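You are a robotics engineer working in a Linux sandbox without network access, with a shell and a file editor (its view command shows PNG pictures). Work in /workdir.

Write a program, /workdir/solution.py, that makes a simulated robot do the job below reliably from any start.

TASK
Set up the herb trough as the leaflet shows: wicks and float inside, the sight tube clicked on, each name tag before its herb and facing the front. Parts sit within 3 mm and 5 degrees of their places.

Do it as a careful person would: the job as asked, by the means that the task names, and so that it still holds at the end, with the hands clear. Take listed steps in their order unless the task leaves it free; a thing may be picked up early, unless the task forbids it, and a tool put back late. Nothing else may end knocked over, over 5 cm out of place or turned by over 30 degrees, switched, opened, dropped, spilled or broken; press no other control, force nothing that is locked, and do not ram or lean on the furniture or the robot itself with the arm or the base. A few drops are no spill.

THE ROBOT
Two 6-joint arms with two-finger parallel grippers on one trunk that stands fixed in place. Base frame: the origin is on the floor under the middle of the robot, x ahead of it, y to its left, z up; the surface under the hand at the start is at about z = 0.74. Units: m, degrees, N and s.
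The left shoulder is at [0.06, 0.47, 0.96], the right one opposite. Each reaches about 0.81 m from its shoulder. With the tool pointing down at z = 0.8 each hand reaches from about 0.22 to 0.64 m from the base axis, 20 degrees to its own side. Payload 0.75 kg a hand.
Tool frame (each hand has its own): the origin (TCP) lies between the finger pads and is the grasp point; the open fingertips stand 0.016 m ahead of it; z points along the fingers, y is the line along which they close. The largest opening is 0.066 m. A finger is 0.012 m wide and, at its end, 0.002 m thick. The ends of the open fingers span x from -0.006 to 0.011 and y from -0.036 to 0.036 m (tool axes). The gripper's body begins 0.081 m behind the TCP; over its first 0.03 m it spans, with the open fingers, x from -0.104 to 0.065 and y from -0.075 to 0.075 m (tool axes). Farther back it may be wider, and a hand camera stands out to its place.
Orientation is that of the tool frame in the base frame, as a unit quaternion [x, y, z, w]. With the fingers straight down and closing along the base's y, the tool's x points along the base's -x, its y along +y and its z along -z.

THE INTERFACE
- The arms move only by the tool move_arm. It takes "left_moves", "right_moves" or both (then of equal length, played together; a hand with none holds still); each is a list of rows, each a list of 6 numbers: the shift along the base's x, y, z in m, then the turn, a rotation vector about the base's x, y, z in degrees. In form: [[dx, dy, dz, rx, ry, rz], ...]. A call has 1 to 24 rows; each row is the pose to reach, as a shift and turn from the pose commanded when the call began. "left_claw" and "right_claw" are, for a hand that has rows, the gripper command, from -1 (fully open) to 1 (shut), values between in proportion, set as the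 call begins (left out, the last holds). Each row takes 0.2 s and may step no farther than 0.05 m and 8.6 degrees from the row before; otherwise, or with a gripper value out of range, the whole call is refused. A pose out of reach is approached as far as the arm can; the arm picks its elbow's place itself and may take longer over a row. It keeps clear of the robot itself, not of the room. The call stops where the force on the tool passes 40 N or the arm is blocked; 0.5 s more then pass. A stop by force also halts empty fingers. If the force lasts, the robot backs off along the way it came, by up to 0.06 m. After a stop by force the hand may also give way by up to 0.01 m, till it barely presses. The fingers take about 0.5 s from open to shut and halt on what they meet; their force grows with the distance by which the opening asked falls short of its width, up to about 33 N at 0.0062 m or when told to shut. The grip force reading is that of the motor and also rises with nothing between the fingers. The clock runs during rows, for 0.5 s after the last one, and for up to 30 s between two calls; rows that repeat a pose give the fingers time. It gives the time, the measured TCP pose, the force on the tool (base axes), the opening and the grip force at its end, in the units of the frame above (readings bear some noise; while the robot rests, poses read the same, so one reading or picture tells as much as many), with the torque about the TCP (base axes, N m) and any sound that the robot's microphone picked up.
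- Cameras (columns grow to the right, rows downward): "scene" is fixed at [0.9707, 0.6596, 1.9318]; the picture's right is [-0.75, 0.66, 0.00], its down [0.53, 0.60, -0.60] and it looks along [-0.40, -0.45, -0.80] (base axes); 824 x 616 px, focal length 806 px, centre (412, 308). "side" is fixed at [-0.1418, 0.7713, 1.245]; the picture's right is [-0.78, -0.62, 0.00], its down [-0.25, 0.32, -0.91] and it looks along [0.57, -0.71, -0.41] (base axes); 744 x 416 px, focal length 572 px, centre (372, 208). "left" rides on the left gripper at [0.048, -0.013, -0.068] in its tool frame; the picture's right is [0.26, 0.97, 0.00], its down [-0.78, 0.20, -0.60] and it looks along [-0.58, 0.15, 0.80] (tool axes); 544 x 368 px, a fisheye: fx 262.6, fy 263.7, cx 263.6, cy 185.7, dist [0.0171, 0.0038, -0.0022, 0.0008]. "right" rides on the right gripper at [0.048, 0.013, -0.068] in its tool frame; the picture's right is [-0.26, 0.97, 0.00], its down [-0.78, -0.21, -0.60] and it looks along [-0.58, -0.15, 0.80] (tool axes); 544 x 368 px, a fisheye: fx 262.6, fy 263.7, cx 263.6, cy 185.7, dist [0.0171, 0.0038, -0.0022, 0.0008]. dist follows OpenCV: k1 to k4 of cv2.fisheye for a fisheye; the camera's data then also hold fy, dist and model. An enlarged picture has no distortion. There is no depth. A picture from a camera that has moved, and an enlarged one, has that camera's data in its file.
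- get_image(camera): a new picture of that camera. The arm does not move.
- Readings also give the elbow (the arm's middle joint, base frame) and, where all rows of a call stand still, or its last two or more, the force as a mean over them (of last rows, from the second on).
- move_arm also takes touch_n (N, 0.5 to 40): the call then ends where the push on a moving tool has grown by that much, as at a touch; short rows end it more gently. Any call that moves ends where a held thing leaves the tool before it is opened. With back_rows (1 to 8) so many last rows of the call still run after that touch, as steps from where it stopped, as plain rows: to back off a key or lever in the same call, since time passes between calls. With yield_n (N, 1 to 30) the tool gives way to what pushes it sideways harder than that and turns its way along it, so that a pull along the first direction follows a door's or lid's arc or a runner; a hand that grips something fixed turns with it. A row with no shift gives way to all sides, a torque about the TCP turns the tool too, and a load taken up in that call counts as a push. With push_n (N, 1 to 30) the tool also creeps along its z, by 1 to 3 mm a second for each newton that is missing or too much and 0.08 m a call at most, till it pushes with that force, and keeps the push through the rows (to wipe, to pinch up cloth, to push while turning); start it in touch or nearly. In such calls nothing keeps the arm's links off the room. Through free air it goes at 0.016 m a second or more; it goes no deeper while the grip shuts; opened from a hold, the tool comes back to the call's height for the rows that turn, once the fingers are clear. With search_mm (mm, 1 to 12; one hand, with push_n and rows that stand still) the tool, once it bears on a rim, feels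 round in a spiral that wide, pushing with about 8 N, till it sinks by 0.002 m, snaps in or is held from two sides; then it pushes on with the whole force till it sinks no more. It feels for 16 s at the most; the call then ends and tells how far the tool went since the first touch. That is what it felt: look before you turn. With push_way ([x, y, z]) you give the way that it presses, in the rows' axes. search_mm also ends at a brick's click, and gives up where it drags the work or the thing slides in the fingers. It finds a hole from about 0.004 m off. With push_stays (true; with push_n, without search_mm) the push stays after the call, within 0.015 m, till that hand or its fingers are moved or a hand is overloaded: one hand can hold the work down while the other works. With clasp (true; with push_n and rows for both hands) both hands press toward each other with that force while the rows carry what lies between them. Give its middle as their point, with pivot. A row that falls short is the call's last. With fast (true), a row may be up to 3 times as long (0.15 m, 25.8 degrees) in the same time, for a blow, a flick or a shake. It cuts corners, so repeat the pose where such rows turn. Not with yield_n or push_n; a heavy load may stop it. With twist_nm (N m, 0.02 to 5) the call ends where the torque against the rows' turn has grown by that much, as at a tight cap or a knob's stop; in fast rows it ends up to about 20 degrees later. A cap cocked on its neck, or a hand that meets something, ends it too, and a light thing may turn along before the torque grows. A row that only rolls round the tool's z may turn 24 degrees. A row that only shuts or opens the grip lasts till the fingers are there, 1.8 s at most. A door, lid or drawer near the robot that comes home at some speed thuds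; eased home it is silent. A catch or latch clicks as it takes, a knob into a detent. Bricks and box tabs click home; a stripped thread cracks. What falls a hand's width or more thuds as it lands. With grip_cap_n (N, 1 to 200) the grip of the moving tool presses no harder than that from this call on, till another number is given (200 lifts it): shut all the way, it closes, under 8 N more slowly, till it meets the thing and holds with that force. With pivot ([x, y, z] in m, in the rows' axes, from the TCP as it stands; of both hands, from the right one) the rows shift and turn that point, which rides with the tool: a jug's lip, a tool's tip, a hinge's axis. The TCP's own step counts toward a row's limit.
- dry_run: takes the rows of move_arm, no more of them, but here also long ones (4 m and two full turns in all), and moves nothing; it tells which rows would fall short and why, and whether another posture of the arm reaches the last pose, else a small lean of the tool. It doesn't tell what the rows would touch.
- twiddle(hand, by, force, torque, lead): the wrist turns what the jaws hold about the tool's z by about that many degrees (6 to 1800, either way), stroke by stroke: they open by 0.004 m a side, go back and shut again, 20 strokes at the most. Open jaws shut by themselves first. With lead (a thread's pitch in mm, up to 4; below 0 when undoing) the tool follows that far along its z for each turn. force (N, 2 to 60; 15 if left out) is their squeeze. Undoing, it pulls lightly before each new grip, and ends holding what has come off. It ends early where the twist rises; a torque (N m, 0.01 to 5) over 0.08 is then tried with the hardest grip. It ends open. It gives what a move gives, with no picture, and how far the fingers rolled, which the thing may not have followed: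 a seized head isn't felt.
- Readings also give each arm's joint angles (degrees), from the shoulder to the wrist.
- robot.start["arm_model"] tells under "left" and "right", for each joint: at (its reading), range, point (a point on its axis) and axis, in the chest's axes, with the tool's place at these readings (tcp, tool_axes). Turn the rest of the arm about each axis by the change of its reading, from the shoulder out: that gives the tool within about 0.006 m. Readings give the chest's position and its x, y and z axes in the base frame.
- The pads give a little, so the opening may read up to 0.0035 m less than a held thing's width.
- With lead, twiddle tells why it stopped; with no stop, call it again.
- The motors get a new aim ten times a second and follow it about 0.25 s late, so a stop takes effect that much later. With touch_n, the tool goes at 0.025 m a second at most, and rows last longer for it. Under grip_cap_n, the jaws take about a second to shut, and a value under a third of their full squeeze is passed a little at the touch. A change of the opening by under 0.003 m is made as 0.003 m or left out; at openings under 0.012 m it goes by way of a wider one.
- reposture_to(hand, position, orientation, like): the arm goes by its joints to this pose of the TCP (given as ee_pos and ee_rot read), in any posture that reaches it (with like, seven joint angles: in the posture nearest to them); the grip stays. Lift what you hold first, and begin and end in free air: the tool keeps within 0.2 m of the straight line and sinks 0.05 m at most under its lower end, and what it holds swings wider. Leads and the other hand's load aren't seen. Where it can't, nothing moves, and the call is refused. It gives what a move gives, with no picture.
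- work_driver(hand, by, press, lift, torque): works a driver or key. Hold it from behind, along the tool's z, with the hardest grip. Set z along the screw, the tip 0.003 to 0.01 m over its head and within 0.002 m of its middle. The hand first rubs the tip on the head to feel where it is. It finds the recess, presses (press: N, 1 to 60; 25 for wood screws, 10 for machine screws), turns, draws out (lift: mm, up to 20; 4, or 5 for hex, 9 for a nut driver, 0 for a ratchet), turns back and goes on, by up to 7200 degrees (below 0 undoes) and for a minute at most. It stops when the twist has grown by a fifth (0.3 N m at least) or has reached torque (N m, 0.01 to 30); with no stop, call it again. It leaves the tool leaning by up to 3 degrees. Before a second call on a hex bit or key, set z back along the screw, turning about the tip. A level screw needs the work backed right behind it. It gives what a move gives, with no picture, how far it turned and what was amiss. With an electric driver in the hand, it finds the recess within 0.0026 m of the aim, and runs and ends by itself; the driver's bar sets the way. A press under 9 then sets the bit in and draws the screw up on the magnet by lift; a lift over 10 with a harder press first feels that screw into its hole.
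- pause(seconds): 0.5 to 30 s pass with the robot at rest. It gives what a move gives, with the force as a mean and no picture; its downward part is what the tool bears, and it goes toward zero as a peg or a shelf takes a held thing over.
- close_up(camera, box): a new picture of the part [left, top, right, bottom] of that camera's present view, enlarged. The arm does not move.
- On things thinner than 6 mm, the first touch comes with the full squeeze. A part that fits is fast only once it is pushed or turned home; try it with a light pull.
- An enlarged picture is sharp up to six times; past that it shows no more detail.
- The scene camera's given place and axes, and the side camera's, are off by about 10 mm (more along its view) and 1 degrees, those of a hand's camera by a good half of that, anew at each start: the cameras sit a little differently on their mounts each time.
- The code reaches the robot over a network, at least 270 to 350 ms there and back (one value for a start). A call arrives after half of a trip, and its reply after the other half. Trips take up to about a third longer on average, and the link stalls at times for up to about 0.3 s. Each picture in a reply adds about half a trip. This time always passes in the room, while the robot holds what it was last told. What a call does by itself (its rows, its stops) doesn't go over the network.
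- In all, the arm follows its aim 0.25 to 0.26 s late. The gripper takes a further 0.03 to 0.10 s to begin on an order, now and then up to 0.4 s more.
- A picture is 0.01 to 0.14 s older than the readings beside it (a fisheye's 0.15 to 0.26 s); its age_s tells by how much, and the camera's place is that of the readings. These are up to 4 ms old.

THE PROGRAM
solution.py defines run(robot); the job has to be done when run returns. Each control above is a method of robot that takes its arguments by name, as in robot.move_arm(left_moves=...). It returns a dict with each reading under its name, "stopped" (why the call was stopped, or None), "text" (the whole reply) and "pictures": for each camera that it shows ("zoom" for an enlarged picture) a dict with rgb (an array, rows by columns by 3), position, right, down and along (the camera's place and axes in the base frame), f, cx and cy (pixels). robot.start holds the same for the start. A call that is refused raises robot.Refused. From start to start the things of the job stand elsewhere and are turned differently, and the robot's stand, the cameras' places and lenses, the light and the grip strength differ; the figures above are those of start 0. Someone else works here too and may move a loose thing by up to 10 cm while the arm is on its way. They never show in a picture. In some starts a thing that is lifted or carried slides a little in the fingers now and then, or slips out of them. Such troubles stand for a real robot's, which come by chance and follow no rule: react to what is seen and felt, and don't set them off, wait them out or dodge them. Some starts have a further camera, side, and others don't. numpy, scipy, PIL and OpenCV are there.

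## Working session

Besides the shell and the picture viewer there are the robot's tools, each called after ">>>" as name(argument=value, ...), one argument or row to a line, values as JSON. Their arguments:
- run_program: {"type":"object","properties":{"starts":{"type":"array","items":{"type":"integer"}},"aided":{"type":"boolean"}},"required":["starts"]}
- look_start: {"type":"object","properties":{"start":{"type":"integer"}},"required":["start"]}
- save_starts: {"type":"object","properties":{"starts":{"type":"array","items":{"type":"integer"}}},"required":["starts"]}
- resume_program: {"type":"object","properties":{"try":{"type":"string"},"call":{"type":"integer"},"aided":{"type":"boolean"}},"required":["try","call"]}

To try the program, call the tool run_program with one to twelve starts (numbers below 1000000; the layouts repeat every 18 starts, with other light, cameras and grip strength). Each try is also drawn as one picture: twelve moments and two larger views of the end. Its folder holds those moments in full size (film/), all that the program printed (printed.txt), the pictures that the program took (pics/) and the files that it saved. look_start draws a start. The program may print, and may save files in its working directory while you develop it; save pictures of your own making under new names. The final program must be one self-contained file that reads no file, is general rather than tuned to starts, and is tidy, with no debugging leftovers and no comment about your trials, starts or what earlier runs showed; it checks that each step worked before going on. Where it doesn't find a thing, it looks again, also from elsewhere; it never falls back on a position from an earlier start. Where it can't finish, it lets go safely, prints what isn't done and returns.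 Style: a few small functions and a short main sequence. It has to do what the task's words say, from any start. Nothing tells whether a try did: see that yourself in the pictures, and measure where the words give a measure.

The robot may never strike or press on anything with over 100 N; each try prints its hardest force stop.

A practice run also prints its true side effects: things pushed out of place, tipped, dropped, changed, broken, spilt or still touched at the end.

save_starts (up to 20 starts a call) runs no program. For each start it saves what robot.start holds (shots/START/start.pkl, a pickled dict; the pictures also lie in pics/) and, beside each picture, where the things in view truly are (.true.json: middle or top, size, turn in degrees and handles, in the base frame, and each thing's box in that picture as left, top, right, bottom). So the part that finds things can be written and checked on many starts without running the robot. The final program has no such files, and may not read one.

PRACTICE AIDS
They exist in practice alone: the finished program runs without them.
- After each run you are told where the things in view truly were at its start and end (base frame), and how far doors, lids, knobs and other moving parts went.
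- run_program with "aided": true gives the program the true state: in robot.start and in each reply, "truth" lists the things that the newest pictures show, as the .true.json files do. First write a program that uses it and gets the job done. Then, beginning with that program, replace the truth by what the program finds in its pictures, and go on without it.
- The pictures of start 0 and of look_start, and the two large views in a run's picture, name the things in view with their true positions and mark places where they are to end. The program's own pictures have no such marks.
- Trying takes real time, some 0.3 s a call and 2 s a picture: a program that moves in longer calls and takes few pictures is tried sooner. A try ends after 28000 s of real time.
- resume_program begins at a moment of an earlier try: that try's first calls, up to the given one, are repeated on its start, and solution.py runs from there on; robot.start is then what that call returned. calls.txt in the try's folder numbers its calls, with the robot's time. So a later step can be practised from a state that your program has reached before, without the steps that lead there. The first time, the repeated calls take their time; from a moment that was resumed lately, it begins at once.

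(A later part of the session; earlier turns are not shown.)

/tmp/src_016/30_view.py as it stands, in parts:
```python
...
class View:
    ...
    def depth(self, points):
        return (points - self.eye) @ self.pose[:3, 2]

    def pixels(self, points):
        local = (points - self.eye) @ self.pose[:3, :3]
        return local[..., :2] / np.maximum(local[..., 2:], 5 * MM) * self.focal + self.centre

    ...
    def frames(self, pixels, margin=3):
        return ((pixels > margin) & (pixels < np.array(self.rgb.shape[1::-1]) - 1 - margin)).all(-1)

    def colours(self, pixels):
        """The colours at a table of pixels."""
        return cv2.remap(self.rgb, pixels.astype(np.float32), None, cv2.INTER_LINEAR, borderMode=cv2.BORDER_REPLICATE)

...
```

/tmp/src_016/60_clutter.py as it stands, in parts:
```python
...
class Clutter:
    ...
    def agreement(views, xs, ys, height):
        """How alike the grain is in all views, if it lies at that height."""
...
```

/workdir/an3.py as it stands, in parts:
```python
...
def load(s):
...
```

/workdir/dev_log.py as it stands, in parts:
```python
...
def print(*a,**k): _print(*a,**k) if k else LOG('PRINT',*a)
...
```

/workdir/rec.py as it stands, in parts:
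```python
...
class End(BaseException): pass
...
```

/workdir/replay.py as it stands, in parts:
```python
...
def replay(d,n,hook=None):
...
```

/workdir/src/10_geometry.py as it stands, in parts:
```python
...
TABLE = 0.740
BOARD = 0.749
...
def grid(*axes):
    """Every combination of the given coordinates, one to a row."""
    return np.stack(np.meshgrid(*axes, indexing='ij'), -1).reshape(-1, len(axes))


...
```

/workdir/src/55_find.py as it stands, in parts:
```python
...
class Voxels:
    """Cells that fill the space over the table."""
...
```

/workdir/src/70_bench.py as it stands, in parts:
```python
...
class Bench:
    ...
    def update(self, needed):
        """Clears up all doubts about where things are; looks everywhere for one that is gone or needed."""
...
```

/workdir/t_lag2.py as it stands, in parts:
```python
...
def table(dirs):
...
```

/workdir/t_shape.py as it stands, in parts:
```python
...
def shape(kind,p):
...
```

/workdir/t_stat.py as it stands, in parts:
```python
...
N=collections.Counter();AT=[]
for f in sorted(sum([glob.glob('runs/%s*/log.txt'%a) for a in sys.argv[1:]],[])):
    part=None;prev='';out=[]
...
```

View /tmp/m.png

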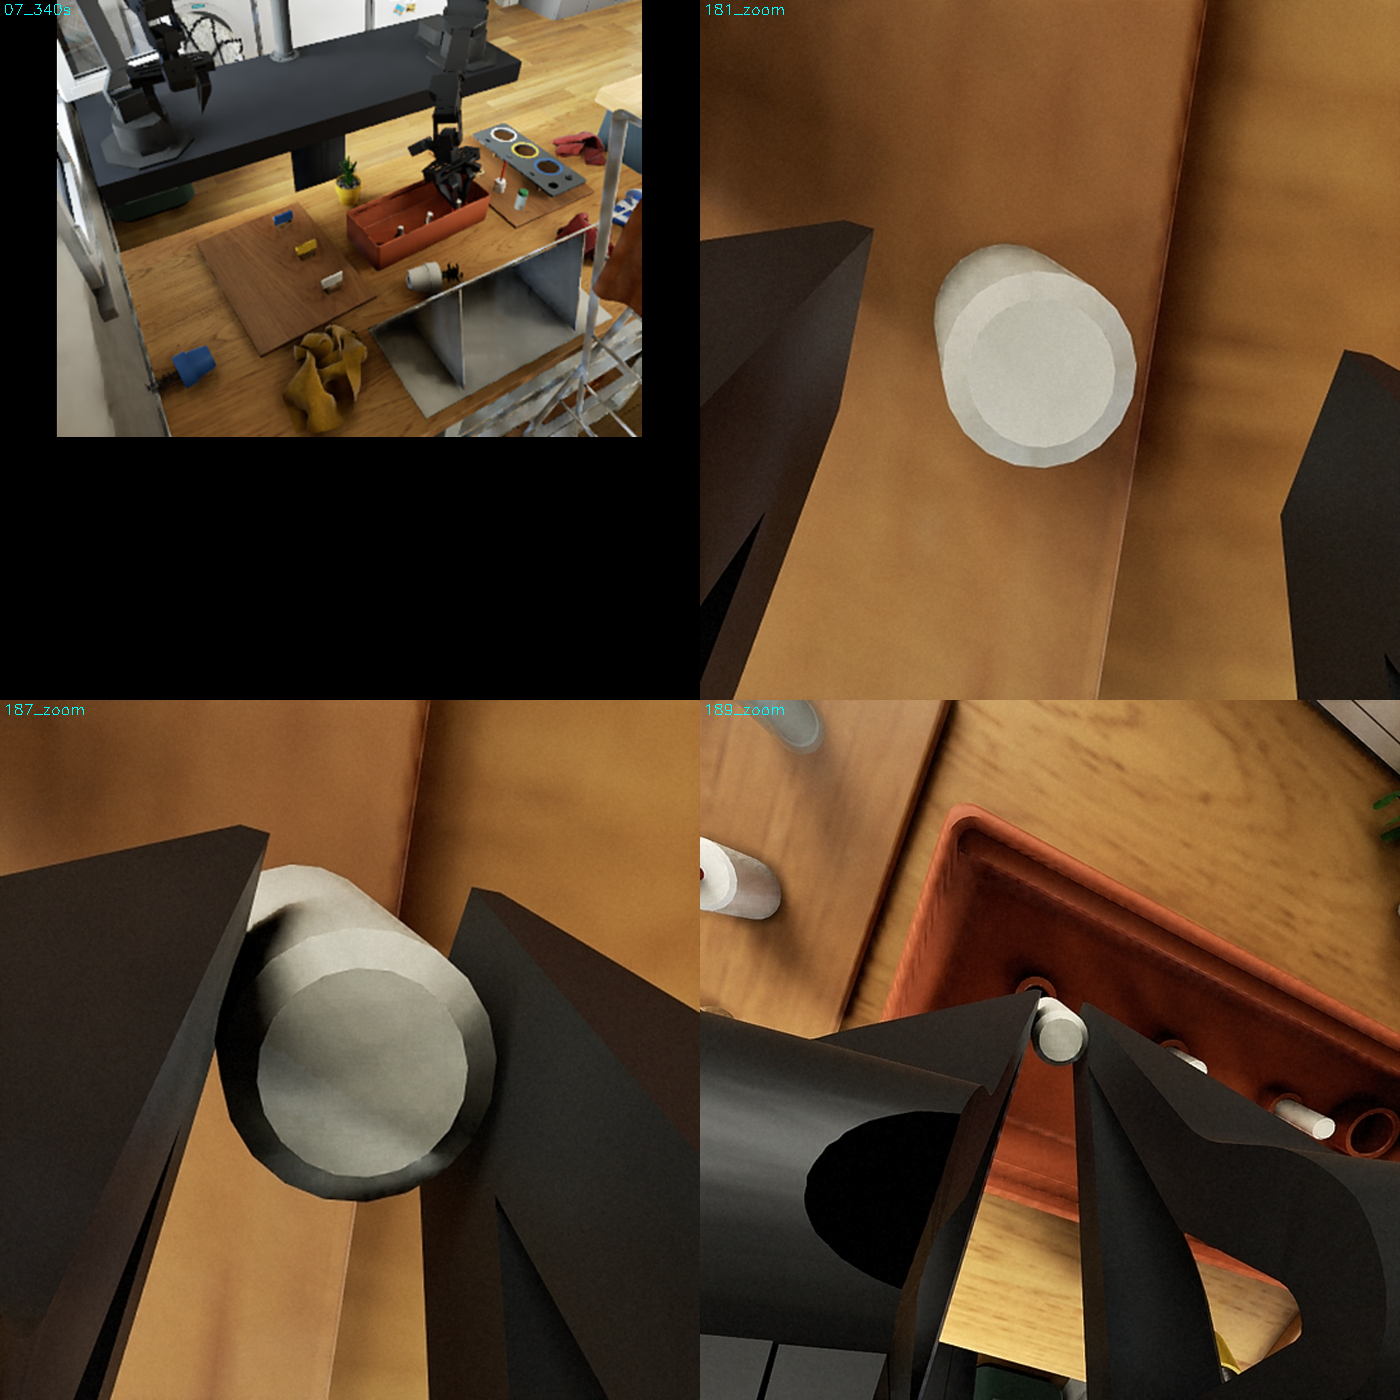

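```bash
cd /workdir; cat replay.py rec.py t_hard.py; cat src/40_calibrate.py; ls runs/017_start41/dbg | sed -n 1,200p | grep -E "^1[78]"
```

```text
# dev only: replays a recorded run through its own solution.py up to call N; leaves the globals in G
import sys,os,pickle
os.environ['OPENBLAS_NUM_THREADS']='1'
sys.path.insert(0,'/workdir')
from rec import Replay,End
def replay(d,n,hook=None):
    d=os.path.abspath(d);G={'__name__':'sol'};exec(compile(open(d+'/solution.py').read(),d+'/solution.py','exec'),G)
    R=Replay(d);R.L=R.L[:n+1];o='/tmp/replay_'+d.split('/')[-1];os.makedirs(o,exist_ok=True);os.chdir(o)
    def cal(arms,V):
        for a,(c,m,rm) in zip(arms,pickle.load(open(d+'/cal.pkl','rb'))): a.chain=G['Chain'](a.shoulder);a.chain.__dict__=c;a.mount=m;a.read_mount=rm
        for v in V: v.locate()
    G['calibrate']=cal
    if hook: hook(G)
    try: G['run'](R)
    except End: pass
    os.chdir('/workdir');return G
# dev only: records every call of a run so that it can be replayed offline
import pickle,time,glob,cv2,numpy as np
class Rec:
    def __init__(s,robot):
        s._r=robot;s.start=robot.start;s.Refused=robot.Refused;s.f=open('rec.pkl','wb');s.n=0;s.pics=0;s.put('start',{},robot.start);s.t=0
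    def put(s,name,k,r):
        r=dict(r);r['pictures']={c:{**p,'rgb':cv2.imencode('.png',p['rgb'],[cv2.IMWRITE_PNG_COMPRESSION,1])[1] if name=='start' else None} for c,p in r.get('pictures',{}).items()}
        pickle.dump((name,k,r),s.f);s.f.flush()
    def __getattr__(s,name):
        def call(**k):
            r=getattr(s._r,name)(**k);s.n+=1;s.pics+=name=='close_up';s.put(name,k,r);s.t=r.get('time_s',s.t);s.last=r;return r
        return call
def records(d):
    f=open(d+'/rec.pkl','rb');L=[]
    try:
        while True: L.append(pickle.load(f))
    except (EOFError,pickle.UnpicklingError): return L
class End(BaseException): pass
class Replay:
    class Refused(Exception): pass
    def __init__(s,d):
        s.d=d;s.L=records(d);s.n=s.pics=0;s.start=s.L[0][2];s.t=0
        s.files=dict(zip([n for n,e in enumerate(s.L) if e[0]=='close_up'],sorted(glob.glob(d+'/pics/*_zoom.png'),key=lambda f:int(f.split('/')[-1].split('_')[0]))))
        for p in s.start['pictures'].values(): p['rgb']=cv2.imdecode(p['rgb'],1)
    def get(s,n):
        r=dict(s.L[n][2]);r['pictures']={c:{**p,'rgb':cv2.imread(s.files[n])[...,::-1].copy()} for c,p in r['pictures'].items()};return r
    def __getattr__(s,name):
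        def call(**k):
            s.n+=1
            if s.n>=len(s.L) or s.L[s.n][0]!=name: raise End(s.n)
            r=s.get(s.n);s.t=r.get('time_s',s.t);s.last=r;return r
        return call
import off
from off import *
R={10:'011',14:'011',17:'011',12:'011',7:'011',1:'011'}
def setup(s):
    d=f'runs/{R.get(s,"006")}_start{s}'
    arms,V,_=load6(d) if os.path.exists(d) else load5c(s);P=found(s)
    from tab import truth
    if s in(10,14):
        c=[t['centre'] for t in truth(s) if 'wick' in t['name'] and min(norm(apply(p.pose,p.middle)-t['centre']) for p in P[-3:])>.02][0]
        P[-1].pose=shift([c[0],c[1],TABLE])
    return arms,V,P,Clutter(V,P)
def goal_of(p,P):
    T=P[0].pose;D=T@shift(58*MM*Z)
    if isinstance(p,Wick): return Place(T@shift(np.r_[POT_PLACES[0],5]*MM),lift=.08)
    return Place(D@shift(np.r_[POT_PLACES[P.index(p)-2],-21]*MM),lift=.055)
if __name__=='__main__':
  s=int(sys.argv[1]);arms,V,P,C=setup(s);T0=P[0].pose
  for p in P:
    c=apply(p.pose,p.middle)
    if isinstance(p,(Wick,Pot)) and (min(norm(c[:2]-a.shoulder[:2]) for a in arms)>.62 or not p.upright):
        out=[]
        for dx in (0,.04,.06,.09,9):
            P[0].pose=shift(-dx*X)@T0 if dx<1 else T0;O=[o for o in P if o is not p and (dx<1 or o is not P[0])];t=time.time()
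            cost,m=plan_moves(p,[Place(p.pose),*resting_places(p,O,C),goal_of(p,P)],arms,O,C)
            out.append('%.1f/%d'%(cost,len(m))+(' lean%d el%d'%(np.arccos(-(p.pose@m[0][3]@m[0][1].tool)[2,2])/DEG,m[0][0].chain.joints(p.pose@m[0][3]@m[0][1].tool)[2]/DEG) if m else '')+' %.0fs'%(time.time()-t))
        print(s,p.name,c.round(3),'up' if p.upright else 'lying',out)


# ---------------------------------------------------------------- calibration on the grain of the table

def grain(view, xs, ys, height):
    """The fine pattern of the wood at some height as it would look from straight above, and where there is wood."""
    pixels = view.pixels(grid(xs, ys, [height])).reshape(len(xs), len(ys), 2).astype(np.float32)
    flat = np.log(cv2.remap(view.rgb, pixels, None, cv2.INTER_LINEAR).astype(np.float32) + 8)
    warmth = cv2.blur(flat[..., 0] - flat[..., 2], (3, 3))
    usable = cv2.erode((view.frames(pixels) & (warmth > 0.3)).astype(np.float32), np.ones((3, 3)))

    def smooth(image, sigma):
        return cv2.GaussianBlur(image * usable, (0, 0), sigma) / (cv2.GaussianBlur(usable, (0, 0), sigma) + 1e-4)

    detail = flat[..., :2].mean(-1)
    detail = (detail - smooth(detail, 6)) * usable
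    return detail / np.sqrt(smooth(detail ** 2, 8) + 1e-4), usable


def grain_features(view, step=1.2 * MM):
    """Pixels and descriptors of features in the grain."""
    low = np.maximum(view.eye[:2] - 0.38, [0.16, -0.72])
    high = np.minimum(view.eye[:2] + 0.38, [0.85, 0.65])
    detail, usable = grain(view, np.arange(low[0], high[0], step), np.arange(low[1], high[1], step), TABLE)
    detail = np.clip(128 + 40 * detail, 0, 255).astype(np.uint8)
    sift = cv2.SIFT_create(2500, edgeThreshold=15)
    spots = {point.pt: cv2.KeyPoint(*point.pt, point.size, 0, 0, point.octave)
             for point in sift.detect(detail, cv2.erode(usable, np.ones((9, 9))).astype(np.uint8))}
    spots, descriptors = sift.compute(detail, list(spots.values()))
    if len(spots) < 20:
        return np.zeros((0, 2)), np.zeros((0, 128), np.uint8)
    places = np.array([spot.pt[::-1] for spot in spots]) * step + low
    return view.pixels(np.c_[places, np.full(len(places), TABLE)]), descriptors.astype(np.uint8)


def match_views(first, second, features):
    """Pairs of pixels that show the same spots of the table or the boards."""
    (pixels_a, codes_a), (pixels_b, codes_b) = features[first], features[second]
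    a = first.on_level(pixels_a, TABLE)[:, :2].astype(np.float32)
    b = second.on_level(pixels_b, TABLE)[:, :2].astype(np.float32)
    near = (a * a).sum(1)[:, None] + (b * b).sum(1) - 2 * a @ b.T < 0.09 ** 2
    if near.any(1).sum() < 50:
        return pixels_a[:0], pixels_b[:0]
    likeness = unit(codes_a.astype(np.float32)) @ unit(codes_b.astype(np.float32)).T * near
    j = likeness.argmax(1)
    i = np.flatnonzero((likeness.argmax(0)[j] == np.arange(len(j))) & (likeness.max(1) > 0.9))
    if len(i) > 15:
        i = i[cv2.findHomography(a[i] / MM, b[j[i]] / MM, cv2.RANSAC, 3.0)[1].ravel() > 0]
    i = i[::1 + len(i) // 80] if len(i) > 15 else i[:0]
    return pixels_a[i], pixels_b[j[i]]


def crossings(cameras, which, rays):
    """Where matched lines of sight meet: the point, how badly they miss, and the spread of its height."""
    eyes = cameras[which, :3, 3]
    ways = np.einsum('nkij,nkj->nki', cameras[which, :3, :3], rays)
    ways = ways / ways[..., 2:]
    feet = eyes + ways * (TABLE - eyes[..., 2:])
    apart, parallax = feet[:, 0] - feet[:, 1], ways[:, 1] - ways[:, 0]
    along = unit(parallax)
    height = (apart * along).sum(1) / (norm(parallax) + 1e-9)
    blur = 0.002 * (eyes[..., 2] - TABLE).mean(1)
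    return feet.mean(1) + height[:, None] * Z, np.cross(apart, along)[:, 2] / blur, blur / (norm(parallax) + 1e-9)


def levels_of(points, spread):
    """Tells for each point, of a cloud that may be tilted a little, whether it lies on a board; most lie on the table."""
    basis = np.c_[points[:, :2] - points[:, :2].mean(0), np.ones(len(points))]
    sure = np.flatnonzero(spread < 2 * MM)
    sure = sure[::1 + len(sure) // 500]
    planes = grid(np.arange(-30, 31, 6), np.arange(-18, 19, 3), np.arange(-12, 13)) * MM
    heights = points[sure, 2] - planes @ basis[sure].T
    misfit = np.minimum(np.minimum(abs(heights - TABLE), abs(heights - BOARD) + 2 * MM), 4 * MM)
    heights = points[:, 2] - basis @ planes[misfit.sum(1).argmin()]
    return heights > (TABLE + BOARD) / 2


def solve(residuals, start, rounds):
    """Robust least squares for unknowns that are scaled to a prior spread of one, as the residuals are."""
    x = start
    for _ in range(rounds):
        r = residuals(x)
        slopes = np.array([(residuals(x + 1e-4 * e) - r) / 1e-4 for e in np.eye(len(x))])
        weighted = min(1, 1000 / len(r)) * slopes / (1 + (r / max(2.0, 3 * np.median(abs(r)))) ** 2)
        x = x - np.linalg.solve(weighted @ slopes.T + np.eye(len(x)), weighted @ r + x)
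    return x


def calibrate(arms, views):
    """Finds the errors of both arms and their camera mounts from overlapping pictures of the table."""
    mount_spread = np.r_[5 * MM, 5 * MM, 10 * MM, [0.5 * DEG] * 3]
    features = {view: grain_features(view) for view in views}
    which, rays = [], []
    for (i, first), (j, second) in itertools.combinations(enumerate(views), 2):
        a, b = match_views(first, second, features)
        which += [(i, j)] * len(a)
        rays.append(np.stack([first.rays(a), second.rays(b)], 1))
    which, rays = np.array(which), np.concatenate(rays)
    if len(which) < 300:
        raise Failed('too little of the table was recognised to calibrate the arms')
    for arm in arms:
        steps = [difference(arm.read_mount, view.read_mount) for view in views if view.arm is arm]
        arm.read_mount = moved(arm.read_mount, np.mean(steps, 0))

    def meet(x):
        for arm, errors in zip(arms, x[1:].reshape(len(arms), -1)):
            arm.chain = Chain(arm.shoulder, errors[:-6] * Chain.SPREAD)
            arm.mount = arm.read_mount @ motion(errors[-6:] * mount_spread)
        for view in views:
            view.locate()
        return crossings(np.array([view.pose for view in views]), which, rays)

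    def residuals(x, on_board, doubt):
        points, miss, spread = meet(x)
        levels = TABLE + on_board * (BOARD - TABLE + x[0] * MM)
        return np.r_[miss, (points[:, 2] - levels) / spread * np.minimum(1, first_spread / doubt)]

    x = np.zeros(1 + len(arms) * (len(Chain.SPREAD) + 6))
    first_spread = meet(x)[2]
    x = solve(lambda x: residuals(x, 0.3, 30 * MM), x, 5)
    for doubt in (4 * MM, MM, 0.3 * MM):
        on_board = levels_of(meet(x)[0], first_spread)
        x = solve(lambda x: residuals(x, on_board, doubt), x, 3)
172_confirm_float.jpg
178_hold_float.jpg
180_hold_float.jpg
182_hold_float.jpg
189_confirm_float.jpg
```

```bash
cd /workdir; cat src/50_fit.py src/55_find.py
```

```text
# ---------------------------------------------------------------- fitting a part's outline to the edges in pictures

LIKELY, SURE = 0.5, 0.78  # shares of an outline that edges in the pictures confirm


def covers(corners, pixels):
    """Whether each pixel lies in the patch that the corners span."""
    hull = cv2.convexHull(corners.astype(np.float32))
    return np.array([cv2.pointPolygonTest(hull, pixel, False) > 0 for pixel in pixels.tolist()])


def outline(part, view, others):
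    """Points on the part (in its own frame) that lie on a visible outline, their normals in the picture and colours."""
    eye, found = apply(inv(part.pose), view.eye), []
    surroundings = [(owner, piece) for owner in [part, *others] if norm((owner.pose - part.pose)[:3, 3]) < 0.12
                    for piece in owner.pieces if piece.colour in HERBS.values()]
    for piece in part.pieces:
        if piece.colour is None:
            continue
        ways = piece.corners - eye
        axis = unit(np.clip(eye, piece.low, piece.high) - eye)
        across = np.linalg.svd(axis[None])[2][1:]
        order = cv2.convexHull((ways @ across.T / (ways @ axis + 1e-9)[:, None]).astype(np.float32), returnPoints=False)
        loop = piece.corners[np.r_[order.ravel(), order[0]]]
        length = np.r_[0, np.cumsum(norm(np.diff(loop, axis=0)))]
        stations = np.linspace(0.3 * MM, length[-1], 30 + int(150 * length[-1]), endpoint=False)
        edge = np.searchsorted(length, stations) - 1
        along = unit(loop[edge + 1] - loop[edge])
        points = loop[edge] + along * (stations - length[edge])[:, None]
        out = unit(np.cross(points - eye, along))
        out *= np.sign(((points - piece.corners.mean(0)) * out).sum(1))[:, None]
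        pixels, ahead, outside = view.pixels(apply(part.pose, np.array([points, points + MM * along, points + MM * out])))
        normals = unit(ahead - pixels)[:, ::-1] * [1, -1]
        normals *= np.sign((normals * (outside - pixels)).sum(1))[:, None]
        keep = points[:, 2] > part.sunk - 0.1 * MM
        for owner, twin in surroundings:
            if twin is not piece and twin.colour == piece.colour:
                keep &= ~covers(view.pixels(apply(owner.pose, twin.corners)), 1.5 * outside - 0.5 * pixels)
        found.append((points[keep], normals[keep], np.full(keep.sum(), piece.colour)))
    points, normals, colours = map(np.concatenate, zip(*found))
    seen = view.shows(apply(part.pose, points), [part, *others])
    return points[seen], normals[seen], colours[seen]


def edge_profiles(view, points, normals, colours, reach):
    """Along each normal: offsets in pixels, how sharply the picture changes there, and how like the part's edge that is."""
    pixel = max(1.0, view.focal / 600)
    span = np.maximum(reach * view.focal / view.depth(points), 2.5 * pixel)[:, None]
    step = max(0.5 * pixel, span.max() / 50)
    offsets = np.arange(-int(span.max() / step) - 5, int(span.max() / step) + 6) * step
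    lines = view.pixels(points)[:, None] + normals[:, None] * offsets[:, None]
    sideways = normals[:, None, ::-1] * [pixel, -pixel]
    rgb = np.mean([view.colours(lines + k * sideways) for k in (-1, 0, 1)], 0, np.float32)
    roots = np.sqrt(rgb)
    sharpness = norm(roots[:, 6:-2] - roots[:, 2:-6])
    agreement = np.ones_like(sharpness)
    for colour in set(colours) - {'any'}:
        tones = tone(rgb[colours == colour], colour)
        inside = 1 if colour in ('light', 'dark') else np.clip(1.3 + 4 * tones[:, :-8], 0, 1)
        agreement[colours == colour] = np.clip((tones[:, :-8] - tones[:, 8:]) / 0.12, 0, 1) * inside
    light = tone(rgb, 'light')  # in the shade, pale things take on the colour of what is round them
    shaded = np.clip((light[:, 8:] - light[:, :-8]) / 0.12, 0, 1) * np.clip((5 - light[:, :-8]) / 0.2, 0, 0.8)
    agreement = np.maximum(agreement, shaded * (colours == 'pale')[:, None])
    offsets = offsets[4:-4]
    peaks = (sharpness >= np.roll(sharpness, 1, 1)) & (sharpness >= np.roll(sharpness, -1, 1)) & (abs(offsets) <= span)
    return offsets, sharpness, np.minimum(sharpness, np.sqrt(sharpness)) * agreement * peaks


def edge_slopes(part, view, points, normals):
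    """How far a step of the part moves each outline point outward, and the size of a pixel there."""
    outward = np.c_[normals, -(normals * view.rays(view.pixels(points))[:, :2]).sum(1)] @ view.pose[:3, :3].T
    return np.c_[outward, np.cross(points - part.pose[:3, 3], outward)], view.depth(points) / view.focal


def seek(part, views, others, freedom):
    """Moves the part to where, within that freedom, most of its outline has an edge nearby; returns that share.

    Each row of freedom is a step (shift and turn) by which the pose may well be off.
    """
    freedom = freedom[freedom.any(1)]
    steps = scatter(2000, len(freedom)) @ freedom
    total, count = np.zeros(len(steps)), 5
    for view in views:
        points, normals, colours = (entry[::1 + len(views) // 3] for entry in outline(part, view, others))
        if len(points):
            points = apply(part.pose, points)
            slopes, pixel = edge_slopes(part, view, points, normals)
            outward = steps @ slopes.T
            offsets, _, merit = edge_profiles(view, points, normals, colours, abs(outward).max())
            merit = cv2.blur(cv2.dilate(np.minimum(merit, 1), np.ones((1, 5))), (7, 1))
            columns = np.rint((outward / pixel - offsets[0]) / (offsets[1] - offsets[0])).astype(int)
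            total += merit[np.arange(len(points)), np.clip(columns, 0, len(offsets) - 1)].sum(1)
            count += len(points)
    part.pose = moved(part.pose, steps[total.argmax()])
    return total.max() / count


def fit(part, views, others, freedom, start):
    """Moves the part onto the nearest edges, and no farther from start than they call for; returns the share confirmed."""
    x = np.linalg.lstsq(freedom.T, difference(start, part.pose), rcond=None)[0]
    for stage, reach in enumerate(np.geomspace(4 * MM, 1.2 * MM, 4)):
        if stage % 2 == 0:
            outlines = [(view, *outline(part, view, others)) for view in views]
        rows = [nearest_edges(part, *entry, reach) for entry in outlines if len(entry[1])]
        if not rows:
            return 0.0
        slopes, misses, clarity, blur = map(np.concatenate, zip(*rows))
        slopes, change = slopes @ freedom.T, 0 * x
        for scale in (1, 0.5, 0.25, 0.25):
            weights = clarity ** 2 / (1 + ((misses - slopes @ change) / (scale * reach + blur)) ** 2) ** 2
            weighted = slopes.T * weights / (2 * blur + 0.1 * reach) ** 2
            change = np.linalg.solve(weighted @ slopes + np.eye(len(x)), weighted @ misses - x)
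        x = x + change
        part.pose = moved(start, x @ freedom)
    return ((abs(misses - slopes @ change) < 2.5 * blur) & (clarity > 0.4)).sum() / max(len(misses) + 2, 14 * len(views))


def nearest_edges(part, view, points, normals, colours, reach):
    """For each outline point: how a step moves it outward, how far out its edge lies, how clear and how blurred."""
    points = apply(part.pose, points)
    offsets, sharpness, merit = edge_profiles(view, points, normals, colours, reach)
    best = np.clip((merit * (1 - 0.5 * abs(offsets) / offsets[-1])).argmax(1), 1, len(offsets) - 2)
    rows = np.arange(len(best))
    before, top, after = (sharpness[rows, best + k] for k in (-1, 0, 1))
    fraction = np.clip((after - before) / np.maximum(2 * (2 * top - before - after), 1e-6), -1, 1)
    slopes, pixel = edge_slopes(part, view, points, normals)
    misses = (offsets[best] + (offsets[1] - offsets[0]) * fraction) * pixel
    return slopes, misses, np.minimum(merit[rows, best] / 0.8, 1), 0.2 * MM + 0.4 * pixel


def track(part, views, others, freedom):
    """Follows a part that has moved a little at most; returns the share of its outline that the views confirm."""
    start, best, best_share = part.pose, part.pose, 0.0
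    for width in (0, 3, 8):
        part.pose = start
        if width:
            seek(part, views, others, width * freedom)
        share = fit(part, views, others, max(1, width / 2) * freedom, start) - 0.02 * width
        if share > max(best_share, LIKELY):
            best, best_share = part.pose, share
        if best_share > SURE:
            break
    part.pose = best
    return best_share


def face_lettering(tag, views, others):
    """Turns the tag's pose round if its lettering is on the other side; unseen lettering is taken to face the robot."""
    evidence = 0.01 * tag.pose[0, 1]
    for view, side in itertools.product(views, (-1, 1)):
        points = apply(tag.pose, grid(range(-12, 13), [2 * side], range(22, 29)) * MM)
        way = view.eye - points[0]
        detail = side * way @ tag.pose[:3, 1] / (way @ way) * view.focal * MM
        if detail > 0.5 and view.shows(points, others).all():
            contrast = np.log(view.colours(view.pixels(points)[None])[..., :2].mean(-1) + 8).std()
            evidence -= side * detail * min(contrast - 0.11, 0.1)
            DEBUG('text', tag.name, side, round(detail, 2), round(contrast, 2))
    if evidence < 0:
        tag.pose = tag.pose @ turn('z', np.pi)


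def slack(across, upward, tilt, spin):
    """The freedom of a resting thing, from mm and degrees."""
    return np.diag([across * MM, across * MM, upward * MM, tilt * DEG, tilt * DEG, spin * DEG])


def loose_slack(part):
    """The freedom of a part that may not sit as it should."""
    return slack(2, 2, 0.12 / part.radius, 0.1 / part.radius)


# ---------------------------------------------------------------- finding parts

class Voxels:
    """Cells that fill the space over the table."""
    CELL = np.array([3, 3, 6]) * MM
    ORIGIN = np.array([0.15, -0.75, TABLE + 3 * MM])
    SIZE = (230, 470, 22)
    STRIDES = np.array([SIZE[1] * SIZE[2], SIZE[2], 1])

    @classmethod
    def tally(cls, views, parts, colour):
        """In how many views each cell shows the colour, shows wood, and shows anything but the given parts."""
        counts = np.zeros((3, cls.SIZE[2], *cls.SIZE[:2]), np.uint8)
        for view in views:
            bits = (view.mask(colour) + 2 * view.mask('wood') + 4) * view.beside(parts)
            lens = np.array([[view.focal, 0, view.centre[0]], [0, view.focal, view.centre[1]], Z])
            for level in range(cls.SIZE[2]):
                plane = np.c_[cls.CELL * Y, cls.CELL * X, cls.ORIGIN + level * cls.CELL * Z - view.eye]
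                warp = lens @ view.pose[:3, :3].T @ plane
                flat = cv2.warpPerspective(bits, warp, cls.SIZE[1::-1], flags=cv2.INTER_NEAREST | cv2.WARP_INVERSE_MAP)
                flat *= np.arange(cls.SIZE[1]) * warp[2, 0] > -np.arange(cls.SIZE[0])[:, None] * warp[2, 1] - warp[2, 2]
                for k in range(3):
                    counts[k, level] += flat >> k & 1
        return np.moveaxis(counts, 1, -1)

    @classmethod
    def candidates(cls, part, counts, stances, supports):
        """Poses in which the part fills cells of its colour and has none round it, best first."""
        body = Piece(None, np.concatenate([piece.corners for piece in part.pieces if piece.colour == part.colour]) / MM)
        middle, size = (body.low + body.high) / 2, norm(body.high - body.low)
        margin = 6 * MM + 0.06 * size
        probes = scatter(6000, 3) * ((body.high - body.low) / 2 + margin)
        distances = body.distance(middle + probes)
        inside, around = probes[abs(distances + 2 * MM) < 1.2 * MM][:70], probes[(distances > 3 * MM) & (distances < margin)]
        votes = counts[0] / (np.float32(0.8) * (counts[0] + counts[1]) + np.float32(0.2) * counts[2] + 0.5)
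        width = int(1.6 * np.median(body.high - body.low) / cls.CELL[0]) + 4
        votes, found = (votes - 0.7 * ndimage.grey_opening(votes, (width, width, 1))).ravel(), []

        def mean_votes(cells, points):
            offsets = np.rint(points / cls.CELL).astype(int) @ cls.STRIDES
            return sum(votes.take(cells + offset, mode='clip') for offset in offsets) / len(offsets)

        for stance, support in itertools.product(stances, supports):
            height = support + apply(stance, middle)[2]
            level = round((height - cls.ORIGIN[2]) / cls.CELL[2])
            cells = grid(*[range(0, count, 1 + (size > 0.06)) for count in cls.SIZE[:2]], [level])
            cells = cells[votes.take(cells @ cls.STRIDES, mode='clip') >= (0.1 if size < 0.06 else 0.01 if size < 0.2 else 0)]
            round_about = len(part.symmetries) > 1 and abs(stance[2, 2]) > 0.9
            for heading in [0] if round_about else np.arange(0, 360, 5 if size > 0.2 else 15) * DEG:
                pose = turn('z', heading) @ stance
                inner, outer = inside @ pose[:3, :3].T, around @ pose[:3, :3].T
                outer = outer[abs(outer[:, 2]) < inner[:, 2].max() + 2 * MM][:70]
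                merit = mean_votes(cells @ cls.STRIDES, inner) - 0.8 * mean_votes(cells @ cls.STRIDES, outer)
                for _ in range(min(len(cells), 12 if round_about else 4)):
                    best = merit.argmax()
                    place = np.r_[(cls.ORIGIN + cells[best] * cls.CELL)[:2], height]
                    found.append((merit[best], shift(place - apply(pose, middle)) @ pose))
                    merit[norm(cells - cells[best]) < 8] = -1
        return [pose for merit, pose in sorted(found, key=lambda entry: -entry[0]) if merit > 0.1]

    @classmethod
    def ring_candidates(cls, views, parts):
        """Poses, however tilted, in which the deck has its yellow and blue rings on cells of these colours, best first."""
        votes, middles, found = [], [], []
        for colour in ('yellow', 'blue'):
            counts = cls.tally(views, parts, colour)
            votes.append((counts[0] / (counts[2] + np.float32(1))) ** 3)
            dense = ndimage.gaussian_filter(votes[-1], [8, 8, 2])
            peaks = np.argwhere((dense == ndimage.maximum_filter(dense, 5)) & (dense > 1e-4))
            middles.append(cls.ORIGIN + peaks * cls.CELL)
        rings = [ring(15, 30, at=at) * MM for at in POT_PLACES[1:]]
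        middle, steps = np.mean(rings, (0, 1)), scatter(1000, 6) * [0.012, 0.012, 0.012, 0.9, 0.4, 0.3]
        for yellow, blue in itertools.product(*middles):
            if abs(norm(blue - yellow) - 0.08) < 0.04:
                pose = shift((yellow + blue) / 2) @ turn('z', np.arctan2(*(blue - yellow)[1::-1]))
                for step in (steps * 0.75 ** stage for stage in range(8)):
                    poses = pose @ shift(step[:, :3]) @ turn('z', step[:, 5]) @ turn('y', step[:, 4]) @ turn('x', step[:, 3])
                    cells = [(carried(poses, points - middle) - cls.ORIGIN) / cls.CELL for points in rings]
                    merit = np.prod([ndimage.map_coordinates(vote, at.T, order=1).mean(0) for vote, at in zip(votes, cells)], 0)
                    pose = poses[merit.argmax()]
                found.append((merit.max(), pose @ shift(-middle)))
        return [pose for merit, pose in sorted(found, key=lambda entry: -entry[0])]


def impossible(part, others):
    """Whether the part hangs in the air or reaches well into another."""
    skin, core = apply(part.pose, np.array([part.skin, (part.skin + part.middle) / 2]))
    if part.radius < 0.1 and skin[:, 2].min() > BOARD + 0.012 and clearance(skin, others).min() > 0.01:
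        return True
    return any((piece.distance(apply(inv(other.pose), core)) < 0).mean() > 0.3 for other in others for piece in other.solids)


def best_views(part, views, others, count=6):
    """The views that show the part best, from different sides."""
    points, chosen = apply(part.pose, part.skin[::1 + len(part.skin) // 30]), []
    ways = np.array([view.eye for view in views]) - points.mean(0)
    merit = np.array([view.shows(points, others).mean() ** 2 * np.sqrt(view.focal / 300) for view in views]) / norm(ways)
    while len(chosen) < count and merit.max() > 0.3:
        chosen.append(views[merit.argmax()])
        merit *= np.minimum(norm(unit(ways) - unit(ways[merit.argmax()])) / 0.4, 1)
    return chosen


def find(part, views, others, supports):
    """Gives the part the pose at which the views show it best, or none; returns how much of its outline they confirm."""
    counts, tried, best, best_share = Voxels.tally(views, others, part.colour), [], None, LIKELY

    def candidates(stances):
        if isinstance(part, Deck) and not stances:
            return Voxels.ring_candidates(views, others)
        return Voxels.candidates(part, counts, stances, supports)

    marks = np.array([[0, 0, 0], 0.05 * Z, 0.04 * X * (len(part.symmetries) == 1)])
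    for stances, tilt in ((part.stances[:1], 0.5), (part.stances[1:], 8)):
        before = len(tried)
        for part.pose in candidates(stances) if best_share < SURE else []:
            if any(norm(apply(part.pose, marks) - old).max() < 0.025 for old in tried) or impossible(part, others):
                continue
            tried.append(apply(part.pose, marks))
            chosen = best_views(part, views, others)
            share = seek(part, chosen, others, slack(9 + 60 * part.radius, 0, 0, 20 - 90 * part.radius))
            freedom = slack(5, 4, tilt, 6)
            if share > 0.27:
                share = fit(part, chosen, others, freedom, part.pose)
            if 0.4 < share < SURE:
                seek(part, chosen, others, freedom)
                share = fit(part, chosen, others, freedom, part.pose)
            share *= 1 if part.upright else 0.93
            DEBUG('cand', part, share)
            if share > best_share and len(best_views(part, views, others)) > 1 and not impossible(part, others):
                best, best_share = part.pose, share
            if len(tried) - before >= (3 if best_share > SURE else 15):
                break
    part.pose = best
    return best_share
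```

```bash
cd /workdir; cat > t_bare2.py <<'E'
import sys,pickle
from replay import *
d=sys.argv[1]
n=[int(l.split()[0][1:]) for l in open(d+'/log.txt') if ' plan ' in l][0]
keep={}
def hook(G):
    C=G['Clutter'];old=C.__init__
    def init(s,views,parts):
        old(s,views,parts);keep.update(c=s,V=list(views),P=list(parts));raise End()
    C.__init__=init
    G['Bench'].search=lambda s,p,*a:0.0
G=replay(d,n,hook);globals().update({k:v for k,v in G.items() if k[0]!='_' and k!='print'})
C,V=keep['c'],keep['V']
xs, ys = (Voxels.ORIGIN[k] + np.arange(2 * Voxels.SIZE[k]) * C.CELL / 4 for k in (0, 1))
t,b=(C.agreement(V,xs,ys,h) for h in(TABLE,BOARD))
Gd=grid(xs,ys,[TABLE]);S=0;N=0
for v in V:
    px=v.pixels(Gd).reshape(len(xs),len(ys),2);c=v.colours(px).astype(np.float32);m=v.frames(px)&(v.depth(Gd).reshape(px.shape[:2])>.05)
    m&=cv2.remap(v.unobscured,px.astype(np.float32),None,cv2.INTER_NEAREST)>0
    S=S+c*m[...,None];N=N+m
im=(S/np.maximum(N,1)[...,None]).astype(np.uint8)
pickle.dump((im,t,b,N,C.bare_spots),open('/tmp/bare_%s.pkl'%d.split('/')[-1],'wb'))
E
cat > t_bare3.py <<'E'
import sys,pickle,numpy as np,cv2
rows=[]
for d in sys.argv[1:]:
    im,t,b,N,sp=pickle.load(open('/tmp/bare_%s.pkl'%d,'rb'));im=im[...,::-1].copy()
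    for p in sp: cv2.circle(im,(int((p[1]+.75)/.0015),int((p[0]-.15)/.0015)),1,(255,0,0),-1)
    h=cv2.applyColorMap(np.clip(t*600,0,255).astype(np.uint8),cv2.COLORMAP_JET);h[t<b]//=2
    r=np.hstack([im,h]);cv2.putText(r,d,(5,20),0,.7,(255,255,255),2);rows.append(r)
cv2.imwrite('/tmp/m.png',np.vstack(rows))
E
time python3 t_bare2.py runs/017_start41; python3 t_bare3.py 017_start41
```

```text
real	0m11.531s
user	0m10.823s
sys	0m0.512s
```

View /tmp/m.png

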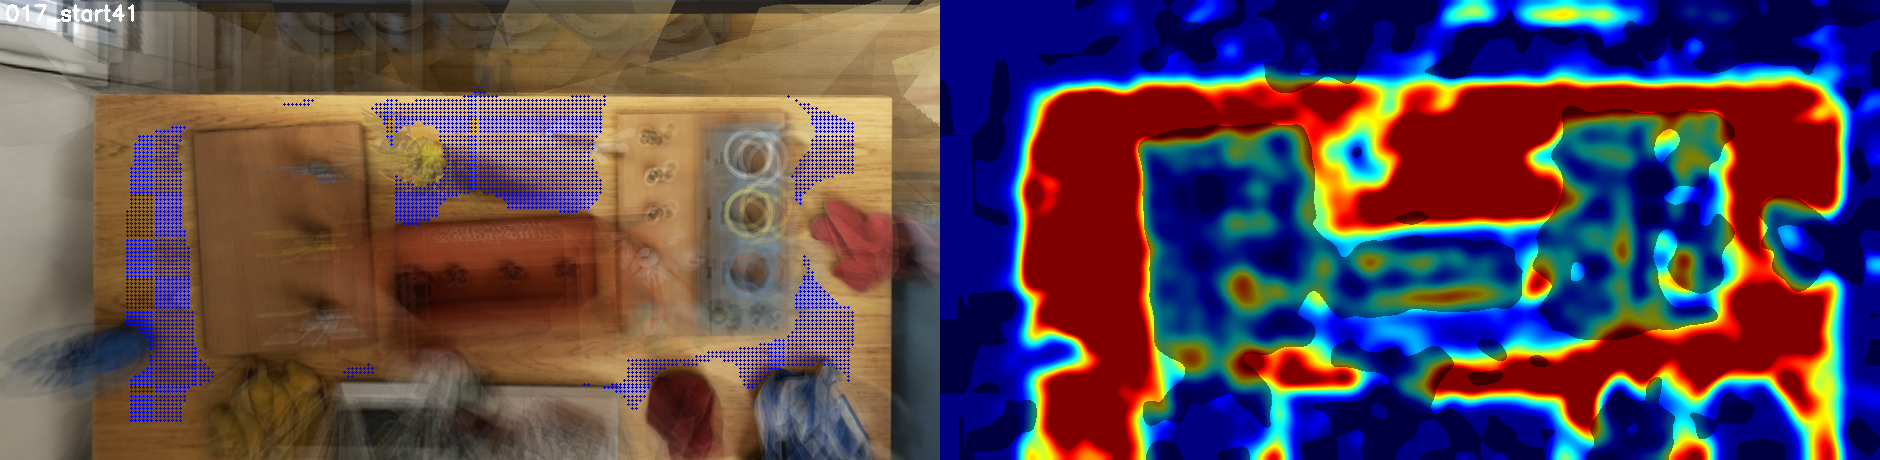

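```bash
cd /workdir; cat par.sh; ls -d runs/017_* runs/016_* | xargs -P2 -n1 timeout 100 python3 t_bare2.py; ls /tmp/bare_*; cat > t_bare3.py <<'E'
import sys,pickle,numpy as np,cv2,glob
rows=[]
for f in sorted(glob.glob('/tmp/bare_%s*.pkl'%sys.argv[1])):
    im,t,b,N,sp=pickle.load(open(f,'rb'));im=im[...,::-1].copy()
    for p in sp: cv2.circle(im,(int((p[1]+.75)/.0015),int((p[0]-.15)/.0015)),2,(255,0,0),-1)
    h=cv2.applyColorMap(np.clip(t*400,0,255).astype(np.uint8),cv2.COLORMAP_JET);h[t<b]//=2
    r=np.hstack([im,h]);cv2.putText(r,f[10:-4],(5,40),0,1.4,(255,255,255),3);rows.append(cv2.resize(r,None,fx=.5,fy=.5,interpolation=cv2.INTER_AREA))
if len(rows)%2: rows.append(0*rows[0])
cv2.imwrite('/tmp/m.png',np.hstack([np.vstack(rows[::2]),np.vstack(rows[1::2])]))
E
python3 t_bare3.py 017
```

```text
#!/bin/bash
# par.sh script args... : runs the script on each arg, two at a time
s=$1; shift; printf '%s\n' "$@" | xargs -P2 -n1 timeout 500 python3 $s 2>&1
/tmp/bare_016_start36.pkl
/tmp/bare_016_start40.pkl
/tmp/bare_016_start42.pkl
/tmp/bare_016_start43.pkl
/tmp/bare_016_start44.pkl
/tmp/bare_016_start45.pkl
/tmp/bare_016_start46.pkl
/tmp/bare_016_start48.pkl
/tmp/bare_016_start50.pkl
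/tmp/bare_016_start51.pkl
/tmp/bare_016_start52.pkl
/tmp/bare_016_start53.pkl
/tmp/bare_017_start37.pkl
/tmp/bare_017_start38.pkl
/tmp/bare_017_start39.pkl
/tmp/bare_017_start41.pkl
/tmp/bare_017_start47.pkl
/tmp/bare_017_start49.pkl
/tmp/bare_017_start54.pkl
/tmp/bare_017_start61.pkl
/tmp/bare_017_start64.pkl
/tmp/bare_017_start66.pkl
/tmp/bare_017_start68.pkl
/tmp/bare_017_start71.pkl
```

View /tmp/m.png

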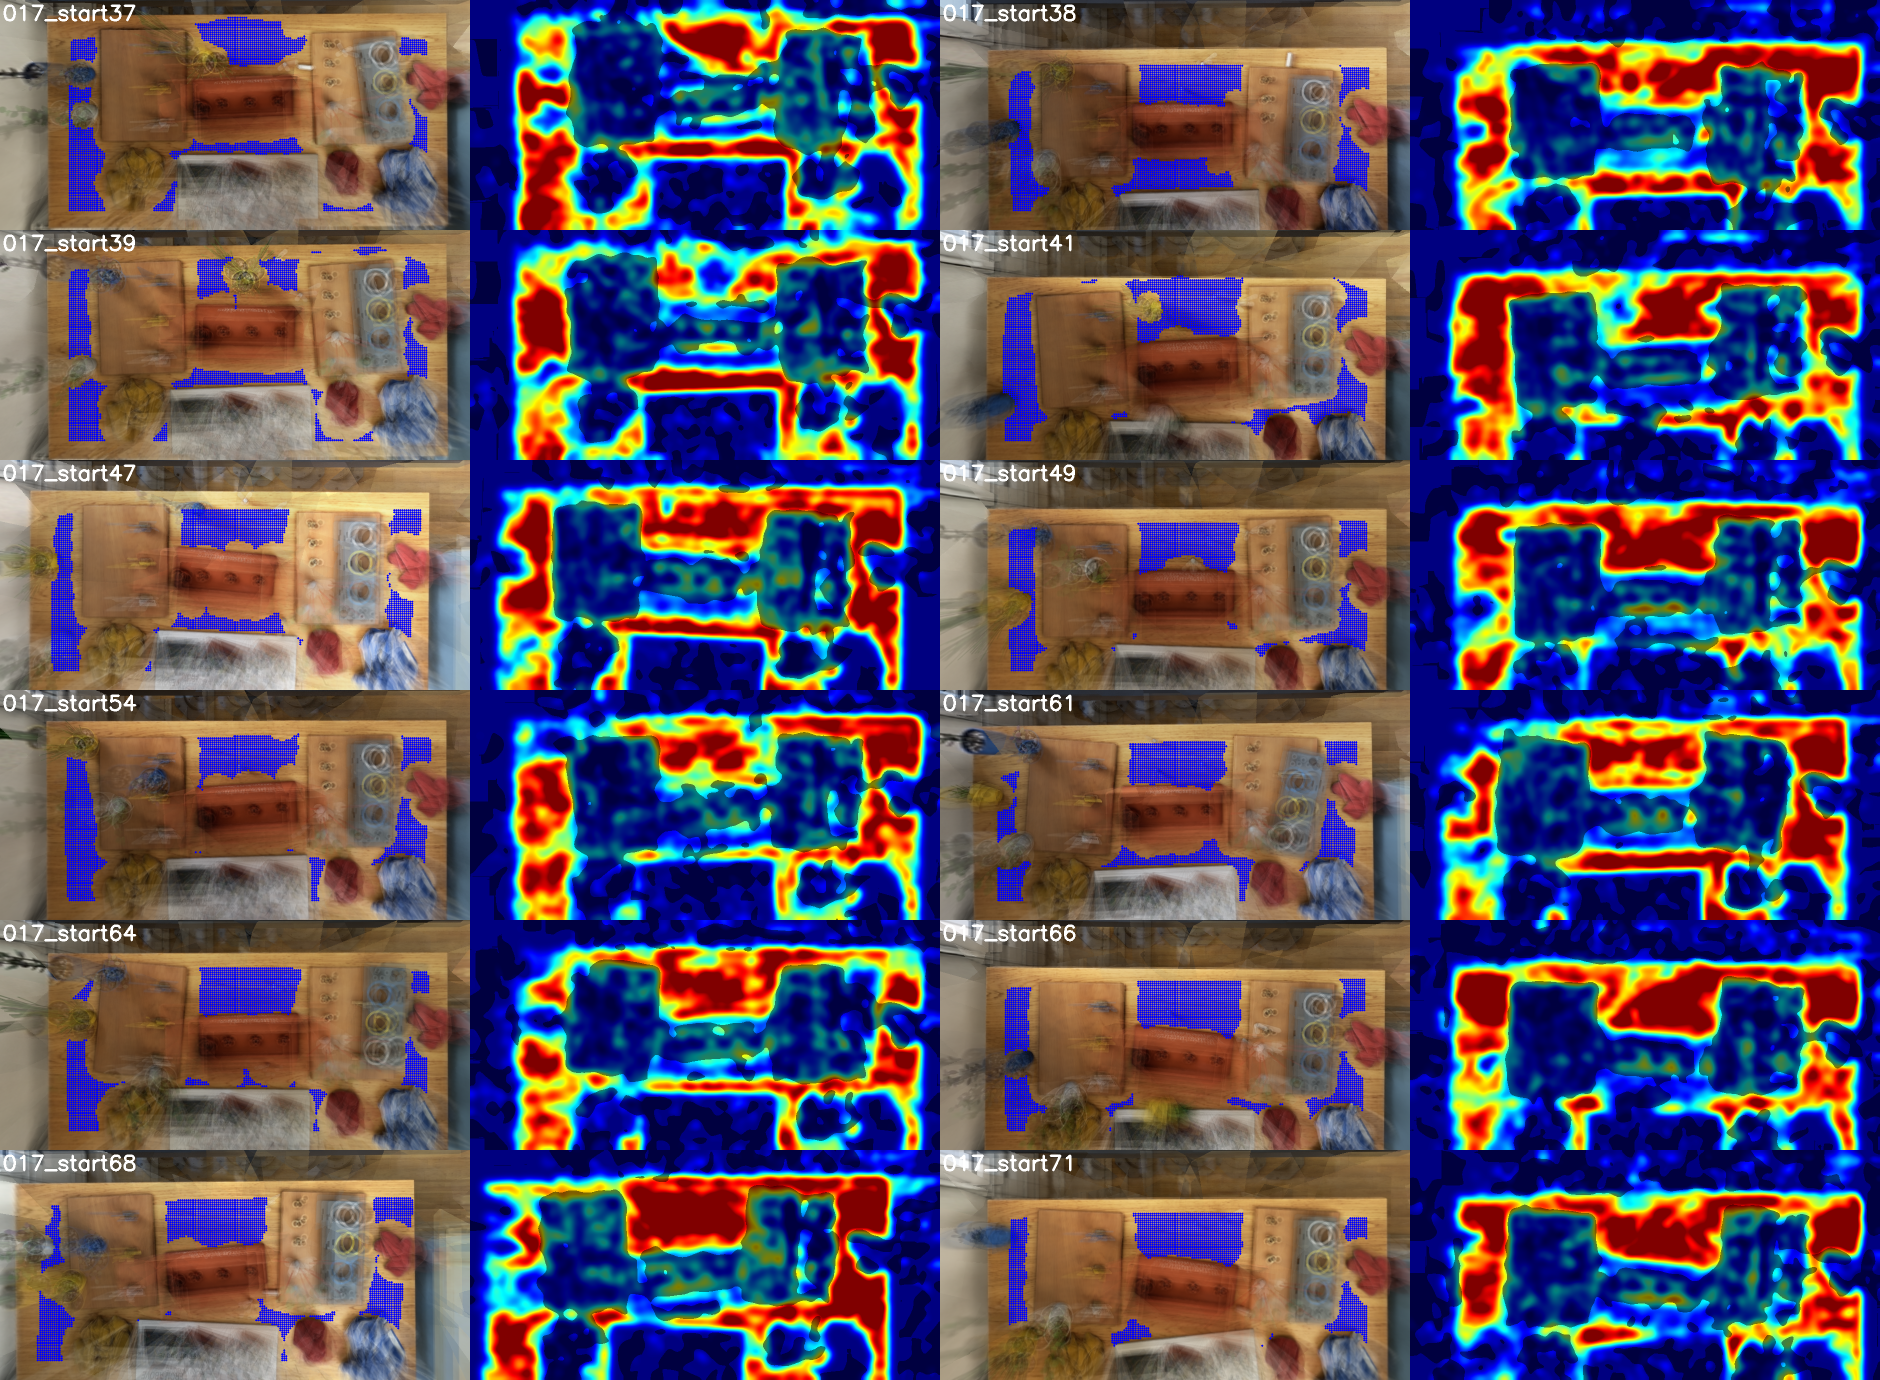

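```bash
cd /workdir; cat > t_bare4.py <<'E'
import sys,pickle,numpy as np,cv2,glob
from scipy import ndimage
from scipy.spatial import ConvexHull
rows=[]
for f in sorted(glob.glob('/tmp/bare_*.pkl')):
    im,t,b,N,sp=pickle.load(open(f,'rb'));im=im[...,::-1].copy();table,board=t[::4,::4],b[::4,::4]
    spots=np.stack(np.meshgrid(.15+.006*np.arange(table.shape[0]),-.75+.006*np.arange(table.shape[1]),indexing='ij'),-1).reshape(-1,2)
    bare = spots[ndimage.distance_transform_edt((table > board) & (table > 0.1)).ravel() * .006 > 0.03]
    sure=ndimage.binary_erosion(table>0.45*table.max(),iterations=2)
    edges = ConvexHull(spots[sure.ravel()]).equations
    new=bare[(bare @ edges[:, :2].T + edges[:, 2]).max(1) < -0.05]
    g=np.diff(im[:,400:600].astype(float).mean((1,2)));e=.15+.0015*(g[8:130].argmax()+8.5)
    print(f[10:-4],'max %.2f floor %.2f edge %.3f old %.0f new %.0f'%(table.max(),t[:max(1,int((e-.19)/.0015))].max(),e,1e3*(sp[abs(sp[:,1])<.15,0].min()-e),1e3*(new[abs(new[:,1])<.15,0].min()-e)),len(sp),len(new))
E
python3 t_bare4.py
```

```text
Traceback (most recent call last):
  File "/workdir/t_bare4.py", line 13, in <module>
    print(f[10:-4],'max %.2f floor %.2f edge %.3f old %.0f new %.0f'%(table.max(),t[:max(1,int((e-.19)/.0015))].max(),e,1e3*(sp[abs(sp[:,1])<.15,0].min()-e),1e3*(new[abs(new[:,1])<.15,0].min()-e)),len(sp),len(new))
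                                                                                                                             ~~~~~~~~~~~~~~~~~~~~~~~~~~^^
ValueError: zero-size array to reduction operation minimum which has no identity
```

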